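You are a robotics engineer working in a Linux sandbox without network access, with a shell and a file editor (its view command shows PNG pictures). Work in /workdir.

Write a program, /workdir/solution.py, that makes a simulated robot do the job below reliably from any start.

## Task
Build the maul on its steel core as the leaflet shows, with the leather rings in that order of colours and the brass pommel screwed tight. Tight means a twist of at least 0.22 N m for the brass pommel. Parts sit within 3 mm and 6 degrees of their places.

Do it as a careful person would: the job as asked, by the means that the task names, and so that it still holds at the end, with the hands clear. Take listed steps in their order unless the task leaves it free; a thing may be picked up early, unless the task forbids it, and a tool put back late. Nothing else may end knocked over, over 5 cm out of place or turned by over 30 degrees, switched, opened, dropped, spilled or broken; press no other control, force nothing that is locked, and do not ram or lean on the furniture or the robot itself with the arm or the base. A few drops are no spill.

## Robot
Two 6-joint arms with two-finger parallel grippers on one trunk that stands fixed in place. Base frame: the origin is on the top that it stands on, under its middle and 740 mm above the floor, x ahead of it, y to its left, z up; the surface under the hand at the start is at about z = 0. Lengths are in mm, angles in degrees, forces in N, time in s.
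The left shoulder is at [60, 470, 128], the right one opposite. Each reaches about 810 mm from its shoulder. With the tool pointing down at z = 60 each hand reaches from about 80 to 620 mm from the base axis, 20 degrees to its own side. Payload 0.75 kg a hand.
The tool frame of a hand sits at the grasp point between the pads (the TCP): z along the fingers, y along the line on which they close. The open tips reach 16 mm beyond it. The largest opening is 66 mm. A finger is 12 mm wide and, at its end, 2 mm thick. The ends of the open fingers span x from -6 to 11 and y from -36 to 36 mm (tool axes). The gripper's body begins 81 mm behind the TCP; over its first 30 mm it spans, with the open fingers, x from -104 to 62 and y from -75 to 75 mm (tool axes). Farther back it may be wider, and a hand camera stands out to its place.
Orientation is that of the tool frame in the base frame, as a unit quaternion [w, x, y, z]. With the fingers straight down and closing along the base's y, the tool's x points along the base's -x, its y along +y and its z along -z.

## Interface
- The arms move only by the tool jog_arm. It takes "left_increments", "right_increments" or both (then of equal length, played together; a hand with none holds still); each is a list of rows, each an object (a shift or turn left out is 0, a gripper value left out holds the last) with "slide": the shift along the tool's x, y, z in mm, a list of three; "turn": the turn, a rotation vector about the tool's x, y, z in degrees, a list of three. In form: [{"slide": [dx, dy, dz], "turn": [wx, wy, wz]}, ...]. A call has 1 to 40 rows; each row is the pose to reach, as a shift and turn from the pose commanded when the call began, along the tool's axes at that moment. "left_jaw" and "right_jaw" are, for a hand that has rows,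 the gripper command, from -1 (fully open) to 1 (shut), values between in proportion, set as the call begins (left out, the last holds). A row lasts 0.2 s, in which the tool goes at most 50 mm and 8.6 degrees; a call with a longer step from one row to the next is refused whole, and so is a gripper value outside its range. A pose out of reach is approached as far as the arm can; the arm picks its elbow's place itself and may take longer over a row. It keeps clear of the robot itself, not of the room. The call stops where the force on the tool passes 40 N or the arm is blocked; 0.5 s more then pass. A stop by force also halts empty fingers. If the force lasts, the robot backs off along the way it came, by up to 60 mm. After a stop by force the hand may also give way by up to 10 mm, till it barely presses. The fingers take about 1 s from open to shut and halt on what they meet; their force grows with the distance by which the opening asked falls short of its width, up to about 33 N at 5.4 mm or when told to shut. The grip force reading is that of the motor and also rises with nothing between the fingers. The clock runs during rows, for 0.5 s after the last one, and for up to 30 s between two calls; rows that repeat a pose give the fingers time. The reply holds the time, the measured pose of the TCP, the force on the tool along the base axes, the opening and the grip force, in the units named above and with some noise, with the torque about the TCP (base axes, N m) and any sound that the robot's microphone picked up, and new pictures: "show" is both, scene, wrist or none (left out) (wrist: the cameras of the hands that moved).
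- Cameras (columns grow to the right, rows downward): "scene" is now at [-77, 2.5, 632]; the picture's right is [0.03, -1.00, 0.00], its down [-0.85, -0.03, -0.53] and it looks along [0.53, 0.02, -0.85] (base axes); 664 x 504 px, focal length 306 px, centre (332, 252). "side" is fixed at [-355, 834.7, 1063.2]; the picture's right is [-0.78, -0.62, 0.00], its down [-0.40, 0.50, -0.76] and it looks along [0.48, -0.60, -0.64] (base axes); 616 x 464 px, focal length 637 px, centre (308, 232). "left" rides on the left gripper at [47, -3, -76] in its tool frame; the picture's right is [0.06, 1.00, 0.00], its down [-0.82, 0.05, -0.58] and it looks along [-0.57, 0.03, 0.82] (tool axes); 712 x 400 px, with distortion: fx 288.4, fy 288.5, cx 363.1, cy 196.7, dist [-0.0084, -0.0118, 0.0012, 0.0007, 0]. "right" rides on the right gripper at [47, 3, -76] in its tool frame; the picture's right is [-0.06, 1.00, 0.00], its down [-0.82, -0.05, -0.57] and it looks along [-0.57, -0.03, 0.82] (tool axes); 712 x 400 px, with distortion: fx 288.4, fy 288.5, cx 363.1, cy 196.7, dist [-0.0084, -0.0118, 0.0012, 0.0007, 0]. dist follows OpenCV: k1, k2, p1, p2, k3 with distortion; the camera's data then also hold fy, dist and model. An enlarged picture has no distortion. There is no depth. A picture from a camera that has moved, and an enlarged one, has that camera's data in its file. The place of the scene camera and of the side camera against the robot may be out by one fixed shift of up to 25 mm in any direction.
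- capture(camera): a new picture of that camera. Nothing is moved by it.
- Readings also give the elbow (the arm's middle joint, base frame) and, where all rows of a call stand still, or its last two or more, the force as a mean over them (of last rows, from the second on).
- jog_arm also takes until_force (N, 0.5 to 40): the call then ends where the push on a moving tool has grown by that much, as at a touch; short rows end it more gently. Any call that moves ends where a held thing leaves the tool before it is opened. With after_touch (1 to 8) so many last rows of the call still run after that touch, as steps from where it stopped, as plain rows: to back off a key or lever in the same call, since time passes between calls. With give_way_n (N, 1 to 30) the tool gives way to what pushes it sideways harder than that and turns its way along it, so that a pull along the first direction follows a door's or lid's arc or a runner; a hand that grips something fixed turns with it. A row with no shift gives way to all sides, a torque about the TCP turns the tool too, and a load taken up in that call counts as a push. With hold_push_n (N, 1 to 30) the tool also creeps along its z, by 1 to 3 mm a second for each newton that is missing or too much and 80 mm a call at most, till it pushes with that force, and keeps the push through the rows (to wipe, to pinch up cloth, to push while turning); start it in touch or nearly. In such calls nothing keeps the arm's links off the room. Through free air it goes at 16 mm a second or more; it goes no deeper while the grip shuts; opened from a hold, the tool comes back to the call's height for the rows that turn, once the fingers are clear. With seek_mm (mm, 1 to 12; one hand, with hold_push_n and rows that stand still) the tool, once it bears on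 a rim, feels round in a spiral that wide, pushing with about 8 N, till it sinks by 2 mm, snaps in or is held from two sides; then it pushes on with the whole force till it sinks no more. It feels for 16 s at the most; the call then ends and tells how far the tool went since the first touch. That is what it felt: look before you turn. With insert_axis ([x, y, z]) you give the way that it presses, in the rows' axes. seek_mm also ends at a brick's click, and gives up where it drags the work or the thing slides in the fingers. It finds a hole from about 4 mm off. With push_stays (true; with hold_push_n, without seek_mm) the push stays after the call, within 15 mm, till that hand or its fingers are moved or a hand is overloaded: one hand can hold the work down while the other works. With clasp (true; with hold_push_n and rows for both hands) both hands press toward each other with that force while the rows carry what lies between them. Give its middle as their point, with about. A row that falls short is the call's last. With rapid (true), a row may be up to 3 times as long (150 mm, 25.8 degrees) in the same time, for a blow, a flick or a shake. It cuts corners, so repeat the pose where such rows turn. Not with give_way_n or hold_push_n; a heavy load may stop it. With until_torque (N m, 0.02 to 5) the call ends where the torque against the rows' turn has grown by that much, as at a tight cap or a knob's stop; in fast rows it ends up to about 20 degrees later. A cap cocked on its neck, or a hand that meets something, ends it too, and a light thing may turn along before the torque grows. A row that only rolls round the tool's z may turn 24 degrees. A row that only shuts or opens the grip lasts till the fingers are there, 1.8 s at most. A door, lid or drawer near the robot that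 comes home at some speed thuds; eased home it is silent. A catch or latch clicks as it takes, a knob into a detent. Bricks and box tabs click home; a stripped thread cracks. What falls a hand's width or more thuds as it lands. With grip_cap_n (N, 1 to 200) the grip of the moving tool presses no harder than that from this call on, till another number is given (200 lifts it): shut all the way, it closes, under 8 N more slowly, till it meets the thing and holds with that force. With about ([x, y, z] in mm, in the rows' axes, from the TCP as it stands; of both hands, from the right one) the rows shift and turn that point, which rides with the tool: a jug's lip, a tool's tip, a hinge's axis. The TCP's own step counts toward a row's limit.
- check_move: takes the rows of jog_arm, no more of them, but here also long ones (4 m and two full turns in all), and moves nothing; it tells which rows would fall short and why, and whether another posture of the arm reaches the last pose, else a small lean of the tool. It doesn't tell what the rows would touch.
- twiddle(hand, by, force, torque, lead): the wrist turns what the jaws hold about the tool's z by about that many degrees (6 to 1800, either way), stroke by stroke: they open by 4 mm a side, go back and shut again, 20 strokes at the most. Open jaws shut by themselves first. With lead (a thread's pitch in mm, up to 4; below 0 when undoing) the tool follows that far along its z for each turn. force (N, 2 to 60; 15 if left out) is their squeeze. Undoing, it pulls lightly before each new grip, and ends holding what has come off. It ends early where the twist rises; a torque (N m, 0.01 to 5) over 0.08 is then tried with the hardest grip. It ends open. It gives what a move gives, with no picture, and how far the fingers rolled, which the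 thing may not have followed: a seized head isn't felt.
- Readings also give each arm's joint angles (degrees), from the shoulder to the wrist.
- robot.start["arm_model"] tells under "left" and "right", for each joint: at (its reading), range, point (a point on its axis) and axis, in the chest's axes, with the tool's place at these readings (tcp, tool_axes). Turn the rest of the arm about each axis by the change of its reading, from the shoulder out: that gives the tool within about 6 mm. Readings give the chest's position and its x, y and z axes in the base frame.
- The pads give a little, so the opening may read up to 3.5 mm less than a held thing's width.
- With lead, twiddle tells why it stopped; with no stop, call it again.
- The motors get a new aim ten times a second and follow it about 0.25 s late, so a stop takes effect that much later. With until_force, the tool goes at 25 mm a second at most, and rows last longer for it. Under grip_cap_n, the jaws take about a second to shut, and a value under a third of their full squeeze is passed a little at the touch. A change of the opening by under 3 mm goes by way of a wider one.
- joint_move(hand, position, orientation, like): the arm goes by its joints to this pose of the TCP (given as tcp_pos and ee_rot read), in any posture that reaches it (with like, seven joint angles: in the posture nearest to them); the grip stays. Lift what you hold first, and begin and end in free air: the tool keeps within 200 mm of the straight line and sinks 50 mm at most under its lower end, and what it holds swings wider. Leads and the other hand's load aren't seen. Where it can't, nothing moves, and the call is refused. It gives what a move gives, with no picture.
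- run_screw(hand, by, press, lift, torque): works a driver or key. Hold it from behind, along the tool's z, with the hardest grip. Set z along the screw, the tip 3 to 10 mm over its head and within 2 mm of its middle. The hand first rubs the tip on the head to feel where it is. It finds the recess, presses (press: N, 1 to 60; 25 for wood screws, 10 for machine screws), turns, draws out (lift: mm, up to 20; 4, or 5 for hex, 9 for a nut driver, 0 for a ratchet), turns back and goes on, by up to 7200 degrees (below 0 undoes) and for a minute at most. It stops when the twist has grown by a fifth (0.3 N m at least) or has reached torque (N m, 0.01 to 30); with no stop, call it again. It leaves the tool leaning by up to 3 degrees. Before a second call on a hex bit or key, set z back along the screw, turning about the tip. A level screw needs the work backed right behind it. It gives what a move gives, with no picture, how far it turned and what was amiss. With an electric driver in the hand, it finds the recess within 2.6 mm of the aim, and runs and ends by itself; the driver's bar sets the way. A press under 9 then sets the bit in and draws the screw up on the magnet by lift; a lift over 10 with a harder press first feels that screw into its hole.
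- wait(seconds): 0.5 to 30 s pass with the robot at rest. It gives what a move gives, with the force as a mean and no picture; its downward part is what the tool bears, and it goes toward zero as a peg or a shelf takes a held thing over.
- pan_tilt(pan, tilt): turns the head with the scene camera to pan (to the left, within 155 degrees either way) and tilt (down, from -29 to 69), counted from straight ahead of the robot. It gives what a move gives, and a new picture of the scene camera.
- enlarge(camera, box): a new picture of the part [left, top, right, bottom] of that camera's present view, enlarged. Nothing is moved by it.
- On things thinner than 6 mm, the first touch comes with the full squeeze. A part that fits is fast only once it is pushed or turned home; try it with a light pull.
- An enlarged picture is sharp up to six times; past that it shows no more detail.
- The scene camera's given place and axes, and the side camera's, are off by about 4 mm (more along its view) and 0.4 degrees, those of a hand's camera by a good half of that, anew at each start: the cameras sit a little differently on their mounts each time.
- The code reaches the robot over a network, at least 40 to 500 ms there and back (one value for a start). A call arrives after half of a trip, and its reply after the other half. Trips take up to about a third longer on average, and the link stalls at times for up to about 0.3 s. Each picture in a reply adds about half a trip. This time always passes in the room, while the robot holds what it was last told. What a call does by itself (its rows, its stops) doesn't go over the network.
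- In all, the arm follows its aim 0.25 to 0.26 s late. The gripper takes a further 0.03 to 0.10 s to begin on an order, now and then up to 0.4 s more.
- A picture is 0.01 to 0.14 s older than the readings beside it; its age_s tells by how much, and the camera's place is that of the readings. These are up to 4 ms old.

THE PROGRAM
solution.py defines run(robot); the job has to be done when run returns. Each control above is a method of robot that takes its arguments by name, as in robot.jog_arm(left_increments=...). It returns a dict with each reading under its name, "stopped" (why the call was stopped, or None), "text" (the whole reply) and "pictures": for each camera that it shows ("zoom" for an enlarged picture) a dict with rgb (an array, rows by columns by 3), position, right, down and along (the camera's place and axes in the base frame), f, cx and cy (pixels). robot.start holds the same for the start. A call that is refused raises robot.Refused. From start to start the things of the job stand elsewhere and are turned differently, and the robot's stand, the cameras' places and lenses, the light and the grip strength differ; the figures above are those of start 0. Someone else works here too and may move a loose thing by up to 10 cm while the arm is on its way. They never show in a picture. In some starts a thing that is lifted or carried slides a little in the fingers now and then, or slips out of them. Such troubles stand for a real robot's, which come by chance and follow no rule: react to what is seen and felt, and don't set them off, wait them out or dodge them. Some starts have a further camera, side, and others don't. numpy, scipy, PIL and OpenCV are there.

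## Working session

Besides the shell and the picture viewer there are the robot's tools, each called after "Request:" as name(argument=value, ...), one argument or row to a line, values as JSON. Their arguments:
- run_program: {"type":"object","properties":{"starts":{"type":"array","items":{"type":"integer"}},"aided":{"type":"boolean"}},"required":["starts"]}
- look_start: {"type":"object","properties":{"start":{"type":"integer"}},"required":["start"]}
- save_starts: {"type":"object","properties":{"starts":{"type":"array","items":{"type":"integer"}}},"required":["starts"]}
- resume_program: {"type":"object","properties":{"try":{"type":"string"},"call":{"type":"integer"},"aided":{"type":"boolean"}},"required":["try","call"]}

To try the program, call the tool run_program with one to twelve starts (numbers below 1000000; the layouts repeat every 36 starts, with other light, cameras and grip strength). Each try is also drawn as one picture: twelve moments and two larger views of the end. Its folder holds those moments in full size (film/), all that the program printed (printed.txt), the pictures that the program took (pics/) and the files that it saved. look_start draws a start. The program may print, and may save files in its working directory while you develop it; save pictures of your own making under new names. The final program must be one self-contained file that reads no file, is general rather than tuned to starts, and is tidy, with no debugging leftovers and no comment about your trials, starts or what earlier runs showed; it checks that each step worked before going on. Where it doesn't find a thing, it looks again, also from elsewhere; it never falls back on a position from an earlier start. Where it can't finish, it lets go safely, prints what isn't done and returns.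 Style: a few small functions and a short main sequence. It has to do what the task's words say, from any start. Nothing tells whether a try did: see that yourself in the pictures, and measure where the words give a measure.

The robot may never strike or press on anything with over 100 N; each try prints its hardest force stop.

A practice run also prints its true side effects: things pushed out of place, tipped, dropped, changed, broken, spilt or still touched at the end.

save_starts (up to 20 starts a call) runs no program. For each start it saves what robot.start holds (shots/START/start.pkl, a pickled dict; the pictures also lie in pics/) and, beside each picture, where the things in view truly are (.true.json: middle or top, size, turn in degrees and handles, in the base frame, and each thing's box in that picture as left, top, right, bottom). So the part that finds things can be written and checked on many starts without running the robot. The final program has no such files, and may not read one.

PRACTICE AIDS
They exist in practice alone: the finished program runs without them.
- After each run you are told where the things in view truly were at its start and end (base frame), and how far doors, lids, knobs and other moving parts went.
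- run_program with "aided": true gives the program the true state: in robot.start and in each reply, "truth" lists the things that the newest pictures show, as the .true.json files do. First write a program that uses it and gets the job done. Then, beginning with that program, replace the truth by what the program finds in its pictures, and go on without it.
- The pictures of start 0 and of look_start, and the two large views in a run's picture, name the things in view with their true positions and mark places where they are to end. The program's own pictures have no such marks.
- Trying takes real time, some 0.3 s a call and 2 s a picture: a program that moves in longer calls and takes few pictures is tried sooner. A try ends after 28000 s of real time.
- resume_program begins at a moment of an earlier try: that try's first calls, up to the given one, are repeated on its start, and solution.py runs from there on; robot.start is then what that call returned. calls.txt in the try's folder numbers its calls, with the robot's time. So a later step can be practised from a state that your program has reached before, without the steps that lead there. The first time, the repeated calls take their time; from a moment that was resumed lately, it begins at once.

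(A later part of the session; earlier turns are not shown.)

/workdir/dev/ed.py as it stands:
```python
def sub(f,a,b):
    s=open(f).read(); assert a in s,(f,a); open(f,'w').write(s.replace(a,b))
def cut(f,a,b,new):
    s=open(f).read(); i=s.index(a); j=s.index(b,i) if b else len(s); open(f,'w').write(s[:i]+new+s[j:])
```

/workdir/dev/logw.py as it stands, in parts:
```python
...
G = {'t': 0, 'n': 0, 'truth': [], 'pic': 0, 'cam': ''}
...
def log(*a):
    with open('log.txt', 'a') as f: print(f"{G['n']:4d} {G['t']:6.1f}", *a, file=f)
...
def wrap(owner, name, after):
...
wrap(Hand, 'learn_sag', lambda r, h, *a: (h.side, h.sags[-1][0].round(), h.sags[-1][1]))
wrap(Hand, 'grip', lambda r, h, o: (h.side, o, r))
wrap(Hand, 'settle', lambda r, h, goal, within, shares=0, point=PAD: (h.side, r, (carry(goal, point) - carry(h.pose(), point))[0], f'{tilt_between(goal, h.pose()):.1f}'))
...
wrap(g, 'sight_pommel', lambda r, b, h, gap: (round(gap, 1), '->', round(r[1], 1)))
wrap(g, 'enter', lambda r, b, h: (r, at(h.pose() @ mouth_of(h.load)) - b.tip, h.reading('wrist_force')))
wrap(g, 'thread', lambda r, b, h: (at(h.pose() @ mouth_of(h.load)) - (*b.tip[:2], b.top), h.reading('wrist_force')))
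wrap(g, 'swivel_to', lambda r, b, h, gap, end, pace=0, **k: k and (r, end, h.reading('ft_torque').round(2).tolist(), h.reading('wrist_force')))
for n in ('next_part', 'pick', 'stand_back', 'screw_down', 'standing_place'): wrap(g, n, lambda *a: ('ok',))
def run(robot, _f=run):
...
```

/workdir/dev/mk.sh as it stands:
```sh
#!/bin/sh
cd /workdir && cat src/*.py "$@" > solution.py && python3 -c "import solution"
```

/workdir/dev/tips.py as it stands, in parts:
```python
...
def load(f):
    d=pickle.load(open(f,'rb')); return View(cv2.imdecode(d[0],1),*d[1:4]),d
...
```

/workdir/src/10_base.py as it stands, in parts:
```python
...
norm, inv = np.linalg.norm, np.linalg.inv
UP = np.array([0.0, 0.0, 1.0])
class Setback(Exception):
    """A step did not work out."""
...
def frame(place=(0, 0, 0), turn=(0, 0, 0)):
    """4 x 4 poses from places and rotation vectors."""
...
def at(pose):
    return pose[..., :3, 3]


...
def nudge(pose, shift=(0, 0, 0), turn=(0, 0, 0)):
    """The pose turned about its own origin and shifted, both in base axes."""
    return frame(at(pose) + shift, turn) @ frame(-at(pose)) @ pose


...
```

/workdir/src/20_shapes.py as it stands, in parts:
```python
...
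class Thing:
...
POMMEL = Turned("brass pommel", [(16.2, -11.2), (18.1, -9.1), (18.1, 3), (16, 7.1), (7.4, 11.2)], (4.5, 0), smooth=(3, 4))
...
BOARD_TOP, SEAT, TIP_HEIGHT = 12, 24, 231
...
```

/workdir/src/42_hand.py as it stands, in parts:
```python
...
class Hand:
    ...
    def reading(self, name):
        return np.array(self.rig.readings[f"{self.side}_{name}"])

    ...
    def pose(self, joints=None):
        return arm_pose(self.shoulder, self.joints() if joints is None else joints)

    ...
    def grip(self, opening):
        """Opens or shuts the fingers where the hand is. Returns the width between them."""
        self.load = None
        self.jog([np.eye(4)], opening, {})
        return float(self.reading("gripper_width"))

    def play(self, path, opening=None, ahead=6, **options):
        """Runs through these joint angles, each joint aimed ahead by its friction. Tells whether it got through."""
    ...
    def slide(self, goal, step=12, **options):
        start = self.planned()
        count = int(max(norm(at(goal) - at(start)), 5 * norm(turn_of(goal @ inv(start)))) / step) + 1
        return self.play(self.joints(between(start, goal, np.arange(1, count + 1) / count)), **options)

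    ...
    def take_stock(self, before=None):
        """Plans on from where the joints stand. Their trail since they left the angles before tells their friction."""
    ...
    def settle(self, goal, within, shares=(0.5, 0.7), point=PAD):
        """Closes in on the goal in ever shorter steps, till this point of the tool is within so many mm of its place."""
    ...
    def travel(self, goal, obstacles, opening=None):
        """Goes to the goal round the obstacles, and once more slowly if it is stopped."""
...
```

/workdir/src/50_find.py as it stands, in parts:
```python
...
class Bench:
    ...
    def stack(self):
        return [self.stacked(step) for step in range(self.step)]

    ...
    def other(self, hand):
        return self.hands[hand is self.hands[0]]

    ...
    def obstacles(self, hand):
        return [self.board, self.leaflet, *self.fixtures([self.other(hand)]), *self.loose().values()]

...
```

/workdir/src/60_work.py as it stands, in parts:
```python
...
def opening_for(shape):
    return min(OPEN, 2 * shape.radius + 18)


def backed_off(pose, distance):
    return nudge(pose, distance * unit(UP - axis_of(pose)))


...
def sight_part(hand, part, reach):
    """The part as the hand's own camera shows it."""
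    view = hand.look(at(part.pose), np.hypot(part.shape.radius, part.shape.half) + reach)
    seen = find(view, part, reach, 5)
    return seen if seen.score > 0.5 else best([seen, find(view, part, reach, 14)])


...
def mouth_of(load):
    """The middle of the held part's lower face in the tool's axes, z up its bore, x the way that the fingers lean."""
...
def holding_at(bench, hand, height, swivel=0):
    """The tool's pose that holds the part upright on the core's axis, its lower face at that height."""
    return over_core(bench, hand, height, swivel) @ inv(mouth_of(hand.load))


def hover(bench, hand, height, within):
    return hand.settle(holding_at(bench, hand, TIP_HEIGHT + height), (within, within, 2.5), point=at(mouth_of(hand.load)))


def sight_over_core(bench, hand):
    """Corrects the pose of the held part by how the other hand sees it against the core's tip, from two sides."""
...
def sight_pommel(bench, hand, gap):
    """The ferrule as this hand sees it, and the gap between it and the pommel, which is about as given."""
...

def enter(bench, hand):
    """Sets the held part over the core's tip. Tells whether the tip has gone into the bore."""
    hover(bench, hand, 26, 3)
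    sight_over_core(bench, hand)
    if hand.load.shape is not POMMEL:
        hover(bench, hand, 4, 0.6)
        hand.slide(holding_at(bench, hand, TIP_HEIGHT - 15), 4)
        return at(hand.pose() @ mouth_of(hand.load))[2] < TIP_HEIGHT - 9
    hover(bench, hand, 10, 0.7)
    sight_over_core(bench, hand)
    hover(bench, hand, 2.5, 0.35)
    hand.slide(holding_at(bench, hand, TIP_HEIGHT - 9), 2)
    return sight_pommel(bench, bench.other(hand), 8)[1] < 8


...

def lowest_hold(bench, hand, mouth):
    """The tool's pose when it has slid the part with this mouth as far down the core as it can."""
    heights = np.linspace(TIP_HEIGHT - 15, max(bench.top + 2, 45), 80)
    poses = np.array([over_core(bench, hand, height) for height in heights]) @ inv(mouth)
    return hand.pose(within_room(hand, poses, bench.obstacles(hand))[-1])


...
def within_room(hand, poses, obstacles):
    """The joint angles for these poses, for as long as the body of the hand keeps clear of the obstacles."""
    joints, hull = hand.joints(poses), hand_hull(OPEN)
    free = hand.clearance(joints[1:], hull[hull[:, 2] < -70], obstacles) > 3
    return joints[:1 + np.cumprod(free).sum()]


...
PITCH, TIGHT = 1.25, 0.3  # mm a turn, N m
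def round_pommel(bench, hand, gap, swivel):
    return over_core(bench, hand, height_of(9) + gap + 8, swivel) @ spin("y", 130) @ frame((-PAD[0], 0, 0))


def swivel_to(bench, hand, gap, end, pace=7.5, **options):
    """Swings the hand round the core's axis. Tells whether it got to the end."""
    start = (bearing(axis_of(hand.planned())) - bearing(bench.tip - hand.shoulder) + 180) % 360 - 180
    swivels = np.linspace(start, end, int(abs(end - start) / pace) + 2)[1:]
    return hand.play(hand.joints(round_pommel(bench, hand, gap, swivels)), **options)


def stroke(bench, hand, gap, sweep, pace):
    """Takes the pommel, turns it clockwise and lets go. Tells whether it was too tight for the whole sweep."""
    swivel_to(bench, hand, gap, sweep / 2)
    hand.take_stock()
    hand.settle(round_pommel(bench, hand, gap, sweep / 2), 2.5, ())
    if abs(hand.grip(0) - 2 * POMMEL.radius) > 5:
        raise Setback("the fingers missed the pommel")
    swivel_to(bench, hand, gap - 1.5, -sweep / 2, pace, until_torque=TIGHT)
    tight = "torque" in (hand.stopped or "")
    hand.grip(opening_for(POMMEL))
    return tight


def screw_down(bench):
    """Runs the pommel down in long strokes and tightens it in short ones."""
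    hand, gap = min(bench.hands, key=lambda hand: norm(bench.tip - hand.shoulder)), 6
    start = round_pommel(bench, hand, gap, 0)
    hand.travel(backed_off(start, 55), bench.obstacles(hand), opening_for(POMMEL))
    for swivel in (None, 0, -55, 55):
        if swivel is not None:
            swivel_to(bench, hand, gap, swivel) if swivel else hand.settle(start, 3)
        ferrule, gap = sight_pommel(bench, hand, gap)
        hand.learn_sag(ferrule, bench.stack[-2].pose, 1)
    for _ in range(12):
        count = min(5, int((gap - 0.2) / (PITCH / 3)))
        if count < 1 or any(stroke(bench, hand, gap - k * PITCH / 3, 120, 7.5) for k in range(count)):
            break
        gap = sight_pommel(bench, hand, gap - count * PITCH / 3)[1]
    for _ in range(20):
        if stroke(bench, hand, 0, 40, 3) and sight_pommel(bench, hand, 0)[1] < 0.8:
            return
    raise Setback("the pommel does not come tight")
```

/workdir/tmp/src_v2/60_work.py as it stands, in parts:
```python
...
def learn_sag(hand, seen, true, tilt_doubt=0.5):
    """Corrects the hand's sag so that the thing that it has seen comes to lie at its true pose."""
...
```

```bash
cd /workdir && python3 - <<'EOF'
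import pickle,glob
for s in (4,3,9):
    fs=sorted(glob.glob(f'runs/033_start{s}/v*.pkl'))
    for f in fs[-18::2]:
        v=pickle.load(open(f,'rb'))
        print(f[-12:],[(t['name'][:8],t.get('centre',[0,0,0])[2],t.get('yaw')) for t in v[10] if t['name'] in('brass pommel','ferrule','maul core')])
print([t for t in v[10] if t['name'] in('brass pommel','maul core')])
EOF
for s in 3 9; do echo == $s; grep -E 'swivel_to|STOP|sight_pommel [0-9-]' runs/033_start$s/log.txt | tail -12 | cut -c1-130; done
```

```text
rt4/v124.pkl [('ferrule', 215.0, -93.0), ('brass po', 238.0, 166.0), ('maul cor', 122.0, -91.0)]
rt4/v126.pkl [('ferrule', 215.0, -93.0), ('brass po', 238.0, 166.0), ('maul cor', 122.0, -91.0)]
rt4/v128.pkl [('ferrule', 215.0, -93.0), ('brass po', 238.0, 166.0), ('maul cor', 122.0, -91.0)]
rt4/v130.pkl [('ferrule', 215.0, -103.0), ('brass po', 236.0, -66.0), ('maul cor', 122.0, -92.0)]
rt4/v132.pkl [('ferrule', 215.0, -105.0), ('brass po', 234.0, 65.0), ('maul cor', 122.0, -92.0)]
rt4/v134.pkl [('ferrule', 215.0, -107.0), ('brass po', 232.0, -165.0), ('maul cor', 122.0, -92.0)]
rt4/v136.pkl [('ferrule', 215.0, -107.0), ('brass po', 232.0, 76.0), ('maul cor', 122.0, -92.0)]
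rt4/v138.pkl [('ferrule', 215.0, -108.0), ('brass po', 231.0, -155.0), ('maul cor', 122.0, -92.0)]
rt4/v140.pkl [('ferrule', 215.0, -129.0), ('brass po', 231.0, 110.0), ('maul cor', 122.0, -90.0)]
rt3/v099.pkl [('ferrule', 215.0, 65.0), ('brass po', 239.0, 3.0), ('maul cor', 122.0, -90.0)]
rt3/v101.pkl [('ferrule', 215.0, 65.0), ('brass po', 238.0, -41.0), ('maul cor', 122.0, -90.0)]
rt3/v103.pkl [('ferrule', 215.0, 65.0), ('brass po', 238.0, -41.0), ('maul cor', 122.0, -90.0)]
rt3/v105.pkl [('ferrule', 215.0, 65.0), ('brass po', 238.0, -41.0), ('maul cor', 122.0, -90.0)]
rt3/v107.pkl [('ferrule', 215.0, 65.0), ('brass po', 238.0, -41.0), ('maul cor', 122.0, -90.0)]
rt3/v109.pkl [('ferrule', 215.0, 57.0), ('brass po', 236.0, 71.0), ('maul cor', 122.0, -91.0)]
rt3/v111.pkl [('ferrule', 215.0, 56.0), ('brass po', 234.0, 180.0), ('maul cor', 122.0, -91.0)]
rt3/v113.pkl [('ferrule', 215.0, 53.0), ('brass po', 232.0, -70.0), ('maul cor', 122.0, -91.0)]
rt3/v115.pkl [('ferrule', 215.0, -20.0), ('brass po', 231.0, -31.0), ('maul cor', 122.0, -90.0)]
rt9/v105.pkl [('ferrule', 215.0, 112.0), ('brass po', 238.0, -164.0), ('maul cor', 122.0, -90.0)]
rt9/v107.pkl [('ferrule', 215.0, 112.0), ('brass po', 238.0, -164.0), ('maul cor', 122.0, -90.0)]
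rt9/v109.pkl [('ferrule', 215.0, 112.0), ('brass po', 238.0, -164.0), ('maul cor', 122.0, -90.0)]
rt9/v111.pkl [('ferrule', 215.0, 112.0), ('brass po', 238.0, -164.0), ('maul cor', 122.0, -90.0)]
rt9/v113.pkl [('ferrule', 215.0, 110.0), ('brass po', 236.0, -40.0), ('maul cor', 122.0, -92.0)]
rt9/v115.pkl [('ferrule', 215.0, 109.0), ('brass po', 234.0, 93.0), ('maul cor', 122.0, -92.0)]
rt9/v117.pkl [('ferrule', 215.0, 102.0), ('brass po', 232.0, -142.0), ('maul cor', 122.0, -91.0)]
rt9/v119.pkl [('ferrule', 215.0, 102.0), ('brass po', 232.0, 98.0), ('maul cor', 122.0, -92.0)]
rt9/v121.pkl [('ferrule', 215.0, 59.0), ('brass po', 231.0, -141.0), ('maul cor', 122.0, -91.0)]
[{'name': 'brass pommel', 'centre': [310.0, 55.0, 231.0], 'size': [37.0, 36.0, 22.0], 'yaw': -141.0, 'tilt': 0, 'foot_top_z': [220.0, 242.0]}, {'name': 'maul core', 'centre': [310.0, 55.0, 122.0], 'size': [44.0, 51.0, 219.0], 'yaw': -91.0, 'tilt': 0, 'foot_top_z': [12.0, 231.0]}]
== 3
 481  873.2   sight_pommel 0.6 -> 0.2
 484  882.1   swivel_to True -20.0 [-0.21, -0.12, 0.22] [-10.7  10.7   0.3]
 488  890.6   swivel_to True -20.0 [-0.24, -0.13, 0.19] [-12.1   9.2   0.6]
 495  902.0   swivel_to True -20.0 [-0.25, -0.24, 0.18] [-10.3   8.5   0. ]
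 500  911.2   swivel_to True -20.0 [-0.12, 0.02, 0.18] [-9.7  6.6  0. ]
 505  921.4   swivel_to True -20.0 [-0.16, -0.07, 0.18] [-10.7  10.1   0.5]
 512  933.5   swivel_to True -20.0 [-0.15, -0.26, 0.22] [-11.7   9.4   0.4]
 517  942.5   swivel_to True -20.0 [-0.18, -0.19, 0.24] [-9.4  8.6  0.1]
 522  952.9   swivel_to True -20.0 [-0.13, -0.17, 0.26] [-10.9   8.6   0.3]
 526  958.4    STOP stopped in row 3 (left hand): the torque grew by the amount asked; the commanded pose is now the measured one 
 526  958.4   swivel_to False -20.0 [-0.41, 0.03, -0.18] [-4.7 14.6 -3.1]
 528  959.6   sight_pommel 0 -> -1.0
== 9
 479  860.8   sight_pommel 0.5 -> 0.8
 482  873.0   swivel_to True -60.0 [-0.2, -0.34, 0.31] [-11.1   6.9   0.1]
 484  874.9   sight_pommel 0.3 -> 0.2
 487  884.3   swivel_to True -20.0 [-0.07, -0.35, 0.2] [-10.1   7.7  -0.6]
 491  893.0   swivel_to True -20.0 [-0.07, -0.26, 0.2] [-9.7  7.2 -0.8]
 497  903.9   swivel_to True -20.0 [-0.04, -0.17, 0.22] [-9.8  8.1  0.4]
 501  913.3   swivel_to True -20.0 [-0.16, -0.29, 0.17] [-8.3  6.7  0.2]
 505  922.9   swivel_to True -20.0 [-0.15, -0.38, 0.23] [-8.9  8.9 -0.4]
 509  932.1   swivel_to True -20.0 [-0.05, -0.36, 0.56] [-9.1  8.2  0.5]
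 513  938.6    STOP stopped in row 3 (left hand): the torque grew by the amount asked; the commanded pose is now the measured one 
 513  938.6   swivel_to False -20.0 [-0.33, -0.04, -0.2] [-2.   6.9 -3. ]
 515  940.7   sight_pommel 0 -> -0.2
```

```bash
cd /workdir && cat dev/mont.py; cat dev/dv.py; python3 dev/mont.py tmp/m.png 2 1.0 runs/033_start4/d10[3-6].jpg
```

```text
import sys
from PIL import Image, ImageDraw
def mont(files, out, cols=2, scale=1.0, label=True):
    ims=[f if isinstance(f,Image.Image) else Image.open(f).convert('RGB') for f in files]
    ims=[i.resize((int(i.width*scale),int(i.height*scale)),Image.LANCZOS) for i in ims]
    w=max(i.width for i in ims); h=max(i.height for i in ims)
    rows=(len(ims)+cols-1)//cols
    M=Image.new('RGB',(w*cols,h*rows))
    d=ImageDraw.Draw(M)
    for k,i in enumerate(ims):
        M.paste(i,((k%cols)*w,(k//cols)*h))
        if label and isinstance(files[k],str): d.text(((k%cols)*w+2,(k//cols)*h+2),files[k][-34:],fill=(255,0,255))
    M.save(out)
if __name__=='__main__':
    mont(sys.argv[4:],sys.argv[1],int(sys.argv[2]),float(sys.argv[3]))
"offline helpers"
import glob,pickle,json,sys
for f in sorted(glob.glob('/workdir/src/[0-8]*.py')): exec(compile(open(f).read(),f,'exec'))
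from mont import mont
from PIL import Image
np.set_printoptions(precision=1,suppress=True,linewidth=200)
def campose(p):
    T=np.eye(4); T[:3]=np.array([p['right'],p['down'],p['along'],p['position']]).T; return T
def mkview(p,shift=(0,0,0)):
    rgb=p['rgb']
    if 'dist' in p:
        K=np.array([[p['f'],0,p['cx']-.5],[0,p['f'],p['cy']-.5],[0,0,1]]); rgb=cv2.undistort(rgb,K,np.array(p['dist']))
    return View(rgb,nudge(campose(p),shift),p['f'],(p['cx'],p['cy']))
def loadpic(f):
    p=json.load(open(f[:-4]+'.json')); p['rgb']=np.array(Image.open(f).convert('RGB')); return p
def toolpose(s,h):
    T=frame(s[h+'_tcp_pos']); T[:3,:3]=Rotation.from_quat(np.roll(s[h+'_ee_rot'],-1)).as_matrix(); return T
def draw(view,things,text='',im=None,k=1):
    im=view.rgb.copy() if im is None else im
    if k!=1: im=cv2.resize(im,None,fx=k,fy=k,interpolation=cv2.INTER_CUBIC)
    for t,col in zip(things,itertools.cycle([(255,0,255),(0,255,255),(255,255,0)])):
        for u,v in (view.outline(t,40)[1]+.5)*k-.5:
            if 0<=u<im.shape[1]-1 and 0<=v<im.shape[0]-1: cv2.circle(im,(int(u*16),int(v*16)),10,col,-1,cv2.LINE_AA,4)
    cv2.putText(im,text,(3,14),0,.5,(0,0,0),3); cv2.putText(im,text,(3,14),0,.5,(255,255,0),1)
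    return Image.fromarray(im)
```

View /workdir/tmp/m.png

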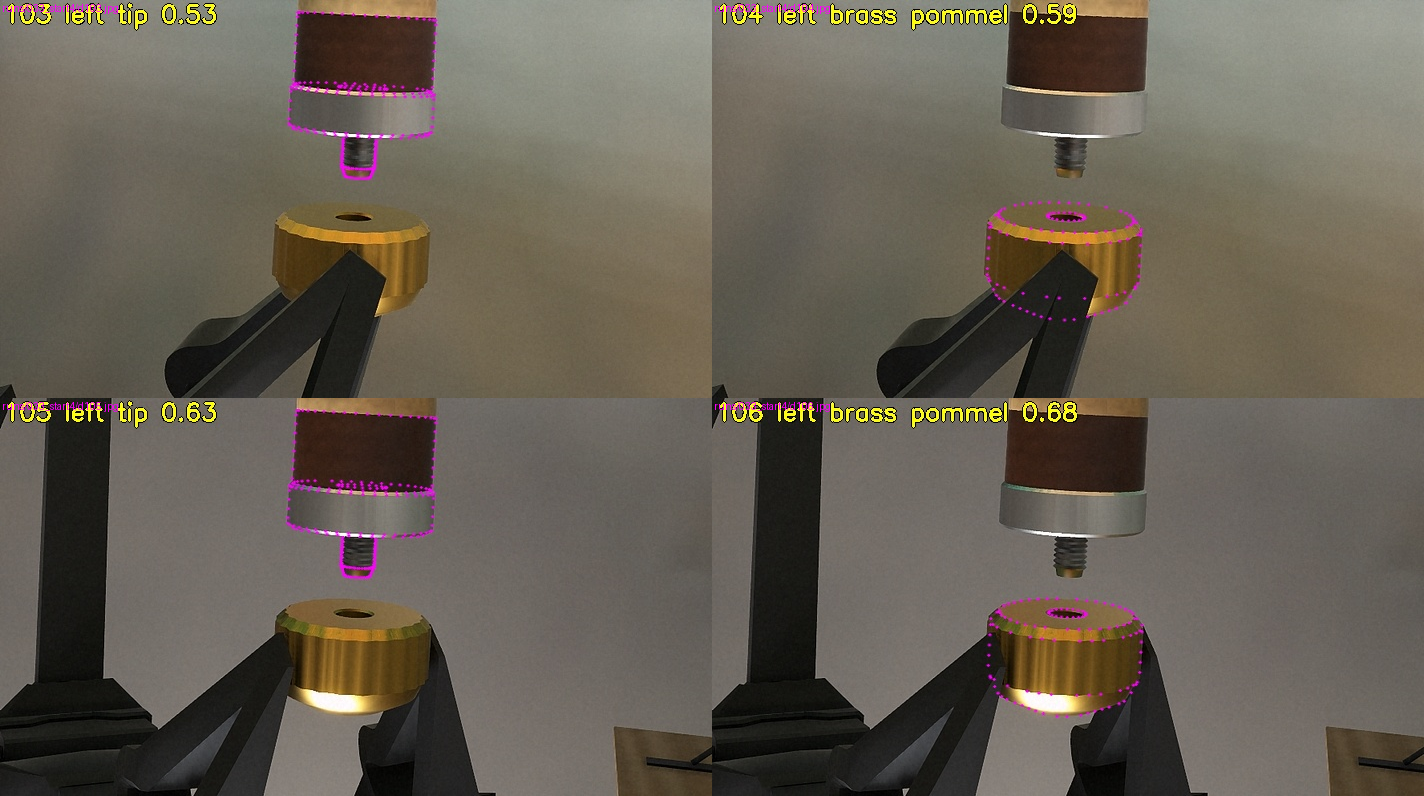

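```bash
cd /workdir && cat > /tmp/e2.py <<'EOF'
exec(open('dev/ed.py').read())
f='src/60_work.py'
cut(f,'def enter(','def lowest_hold','''def enter(bench, hand, aside):
    """Sets the held part over the core's tip, aiming that far beside its bore. Tells whether the tip has gone in."""
    closed = hand.load.shape is POMMEL
    for height, within in ((26, 3), (10, 0.7))[:1 + closed]:
        hover(bench, hand, height, within)
        sight_over_core(bench, hand)
    hand.load.pose = hand.load.pose @ frame((*aside, 0))
    if closed:
        hover(bench, hand, 2.5, 0.35)
        hand.slide(holding_at(bench, hand, TIP_HEIGHT - 9), 2)
        return sight_pommel(bench, bench.other(hand), 8)[1] < 8.4
    hover(bench, hand, 4, 0.6)
    hand.slide(holding_at(bench, hand, TIP_HEIGHT - 15), 4)
    return at(hand.pose() @ mouth_of(hand.load))[2] < TIP_HEIGHT - 8


def thread(bench, hand):
    """Slides the held part down the core as far as the hand has room, or starts the pommel on its thread."""
    hand.travel(holding_at(bench, hand, TIP_HEIGHT + 45), bench.obstacles(hand))
    for aside in (0, 0), (0, 0), (1, 0), (-1, 0), (0, 1), (0, -1):
        if enter(bench, hand, aside):
            break
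        hand.slide(holding_at(bench, hand, TIP_HEIGHT + 42), 6)
    else:
        raise Setback(f"the {hand.load.shape.name} does not go onto the core")
    if hand.load.shape is POMMEL:
        hand.play(within_room(hand, holding_at(bench, hand, TIP_HEIGHT - 7, np.arange(0, -46, -5)), [bench.leaflet]))
    else:
        hand.settle(lowest_hold(bench, hand, mouth_of(hand.load)), (3, 3, 7), (0.4, 0.6, 0.85))


''')
cut(f,'def stroke(','','''def stroke(bench, hand, gap, sweep, pace):
    """Takes the pommel, turns it clockwise and lets go. Returns the twist read at the end, or infinity if it was too tight."""
    swivel_to(bench, hand, gap, sweep / 2)
    hand.take_stock()
    hand.settle(round_pommel(bench, hand, gap, sweep / 2), 2.5, ())
    if abs(hand.grip(0) - 2 * POMMEL.radius) > 5:
        raise Setback("the fingers missed the pommel")
    swivel_to(bench, hand, gap - 1.5, -sweep / 2, pace, until_torque=TIGHT)
    twist = np.inf if "torque" in (hand.stopped or "") else hand.reading("ft_torque")[2]
    hand.grip(opening_for(POMMEL))
    return twist


def reach_round_pommel(bench, hand):
    """Sets the open fingers round the pommel and learns the sag along their stroke. Returns the gap under the pommel."""
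    gap = 6
    start, pommel = round_pommel(bench, hand, gap, 0), Thing(POMMEL, nudge(bench.stack[-1].pose, gap * UP))
    hand.travel(backed_off(start, 55), bench.obstacles(hand), opening_for(POMMEL))
    seen = sight_part(hand, pommel, 15)
    if seen.score < 0.3:
        raise Setback("the pommel does not show on the core")
    hand.learn_sag(seen, pommel.pose, 3)
    hand.settle(start, 3)
    for swivel in (0, -55, 55):
        swivel_to(bench, hand, gap, swivel)
        ferrule, gap = sight_pommel(bench, hand, gap)
        hand.learn_sag(ferrule, bench.stack[-2].pose, 1)
    return gap


def run_down(bench, hand, gap):
    """Turns the pommel in long strokes till the gap under it is nearly shut."""
    for _ in range(12):
        gaps = np.arange(gap, 0.6, -PITCH / 3)[:5]
        if not len(gaps):
            return
        stopped = any(np.isinf(stroke(bench, hand, gap, 120, 7.5)) for gap in gaps)
        gap = sight_pommel(bench, hand, gaps[-1])[1]
        if stopped and gap < 1.5:
            return
    raise Setback("the pommel does not run down its thread")


def tighten(bench, hand):
    """Turns the pommel in short strokes till it has been too tight for three in a row."""
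    free, firm = [0.25], 0
    for _ in range(30):
        twist = stroke(bench, hand, 0, 16 if firm else 32, 3)
        firm = firm + 1 if twist > np.median(free) + TIGHT - 0.05 else 0
        if not firm:
            free.append(twist)
        elif firm >= 3 and sight_pommel(bench, hand, 0)[1] < 1.5:
            return
    raise Setback("the pommel does not come tight")


def screw_down(bench):
    hand = min(bench.hands, key=lambda hand: norm(bench.tip - hand.shoulder))
    run_down(bench, hand, reach_round_pommel(bench, hand))
    tighten(bench, hand)
''')
g='dev/logw.py'
sub(g,"wrap(Hand, 'grip', lambda r, h, o: (h.side, o, r))","wrap(Hand, 'grip', lambda r, h, o: (h.side, o, r, h.reading('finger_force')))")
sub(g,"wrap(g, 'enter', lambda r, b, h: (r,","wrap(g, 'enter', lambda r, b, h, aside: (r, aside,")
sub(g,"for n in ('next_part',","""def yaws(h):
    if not h.rig.robot.start.get('truth'): return ''
    tr = h.rig.robot.capture(camera=h.side).get('truth') or []; G['n'] += 1
    return [(t['name'][-7:], t.get('yaw'), t.get('tilt')) for t in tr if t['name'] in ('brass pommel', 'ferrule', 'maul core')]
wrap(g, 'stroke', lambda r, b, h, gap, sweep, pace: (sweep < 100 or np.isinf(r)) and (sweep, r, yaws(h)))
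def _post(r, b, h):
    global TIGHT
    if POST and h.rig.robot.start.get('truth'):
        log('  POST'); TIGHT = 2
        for k in range(2): stroke(b, h, 0, 16, 3)
wrap(g, 'tighten', _post)
POST = True
for n in ('next_part',""")
EOF
python3 /tmp/e2.py && dev/mk.sh dev/logw.py
```

```text
(no output)
```

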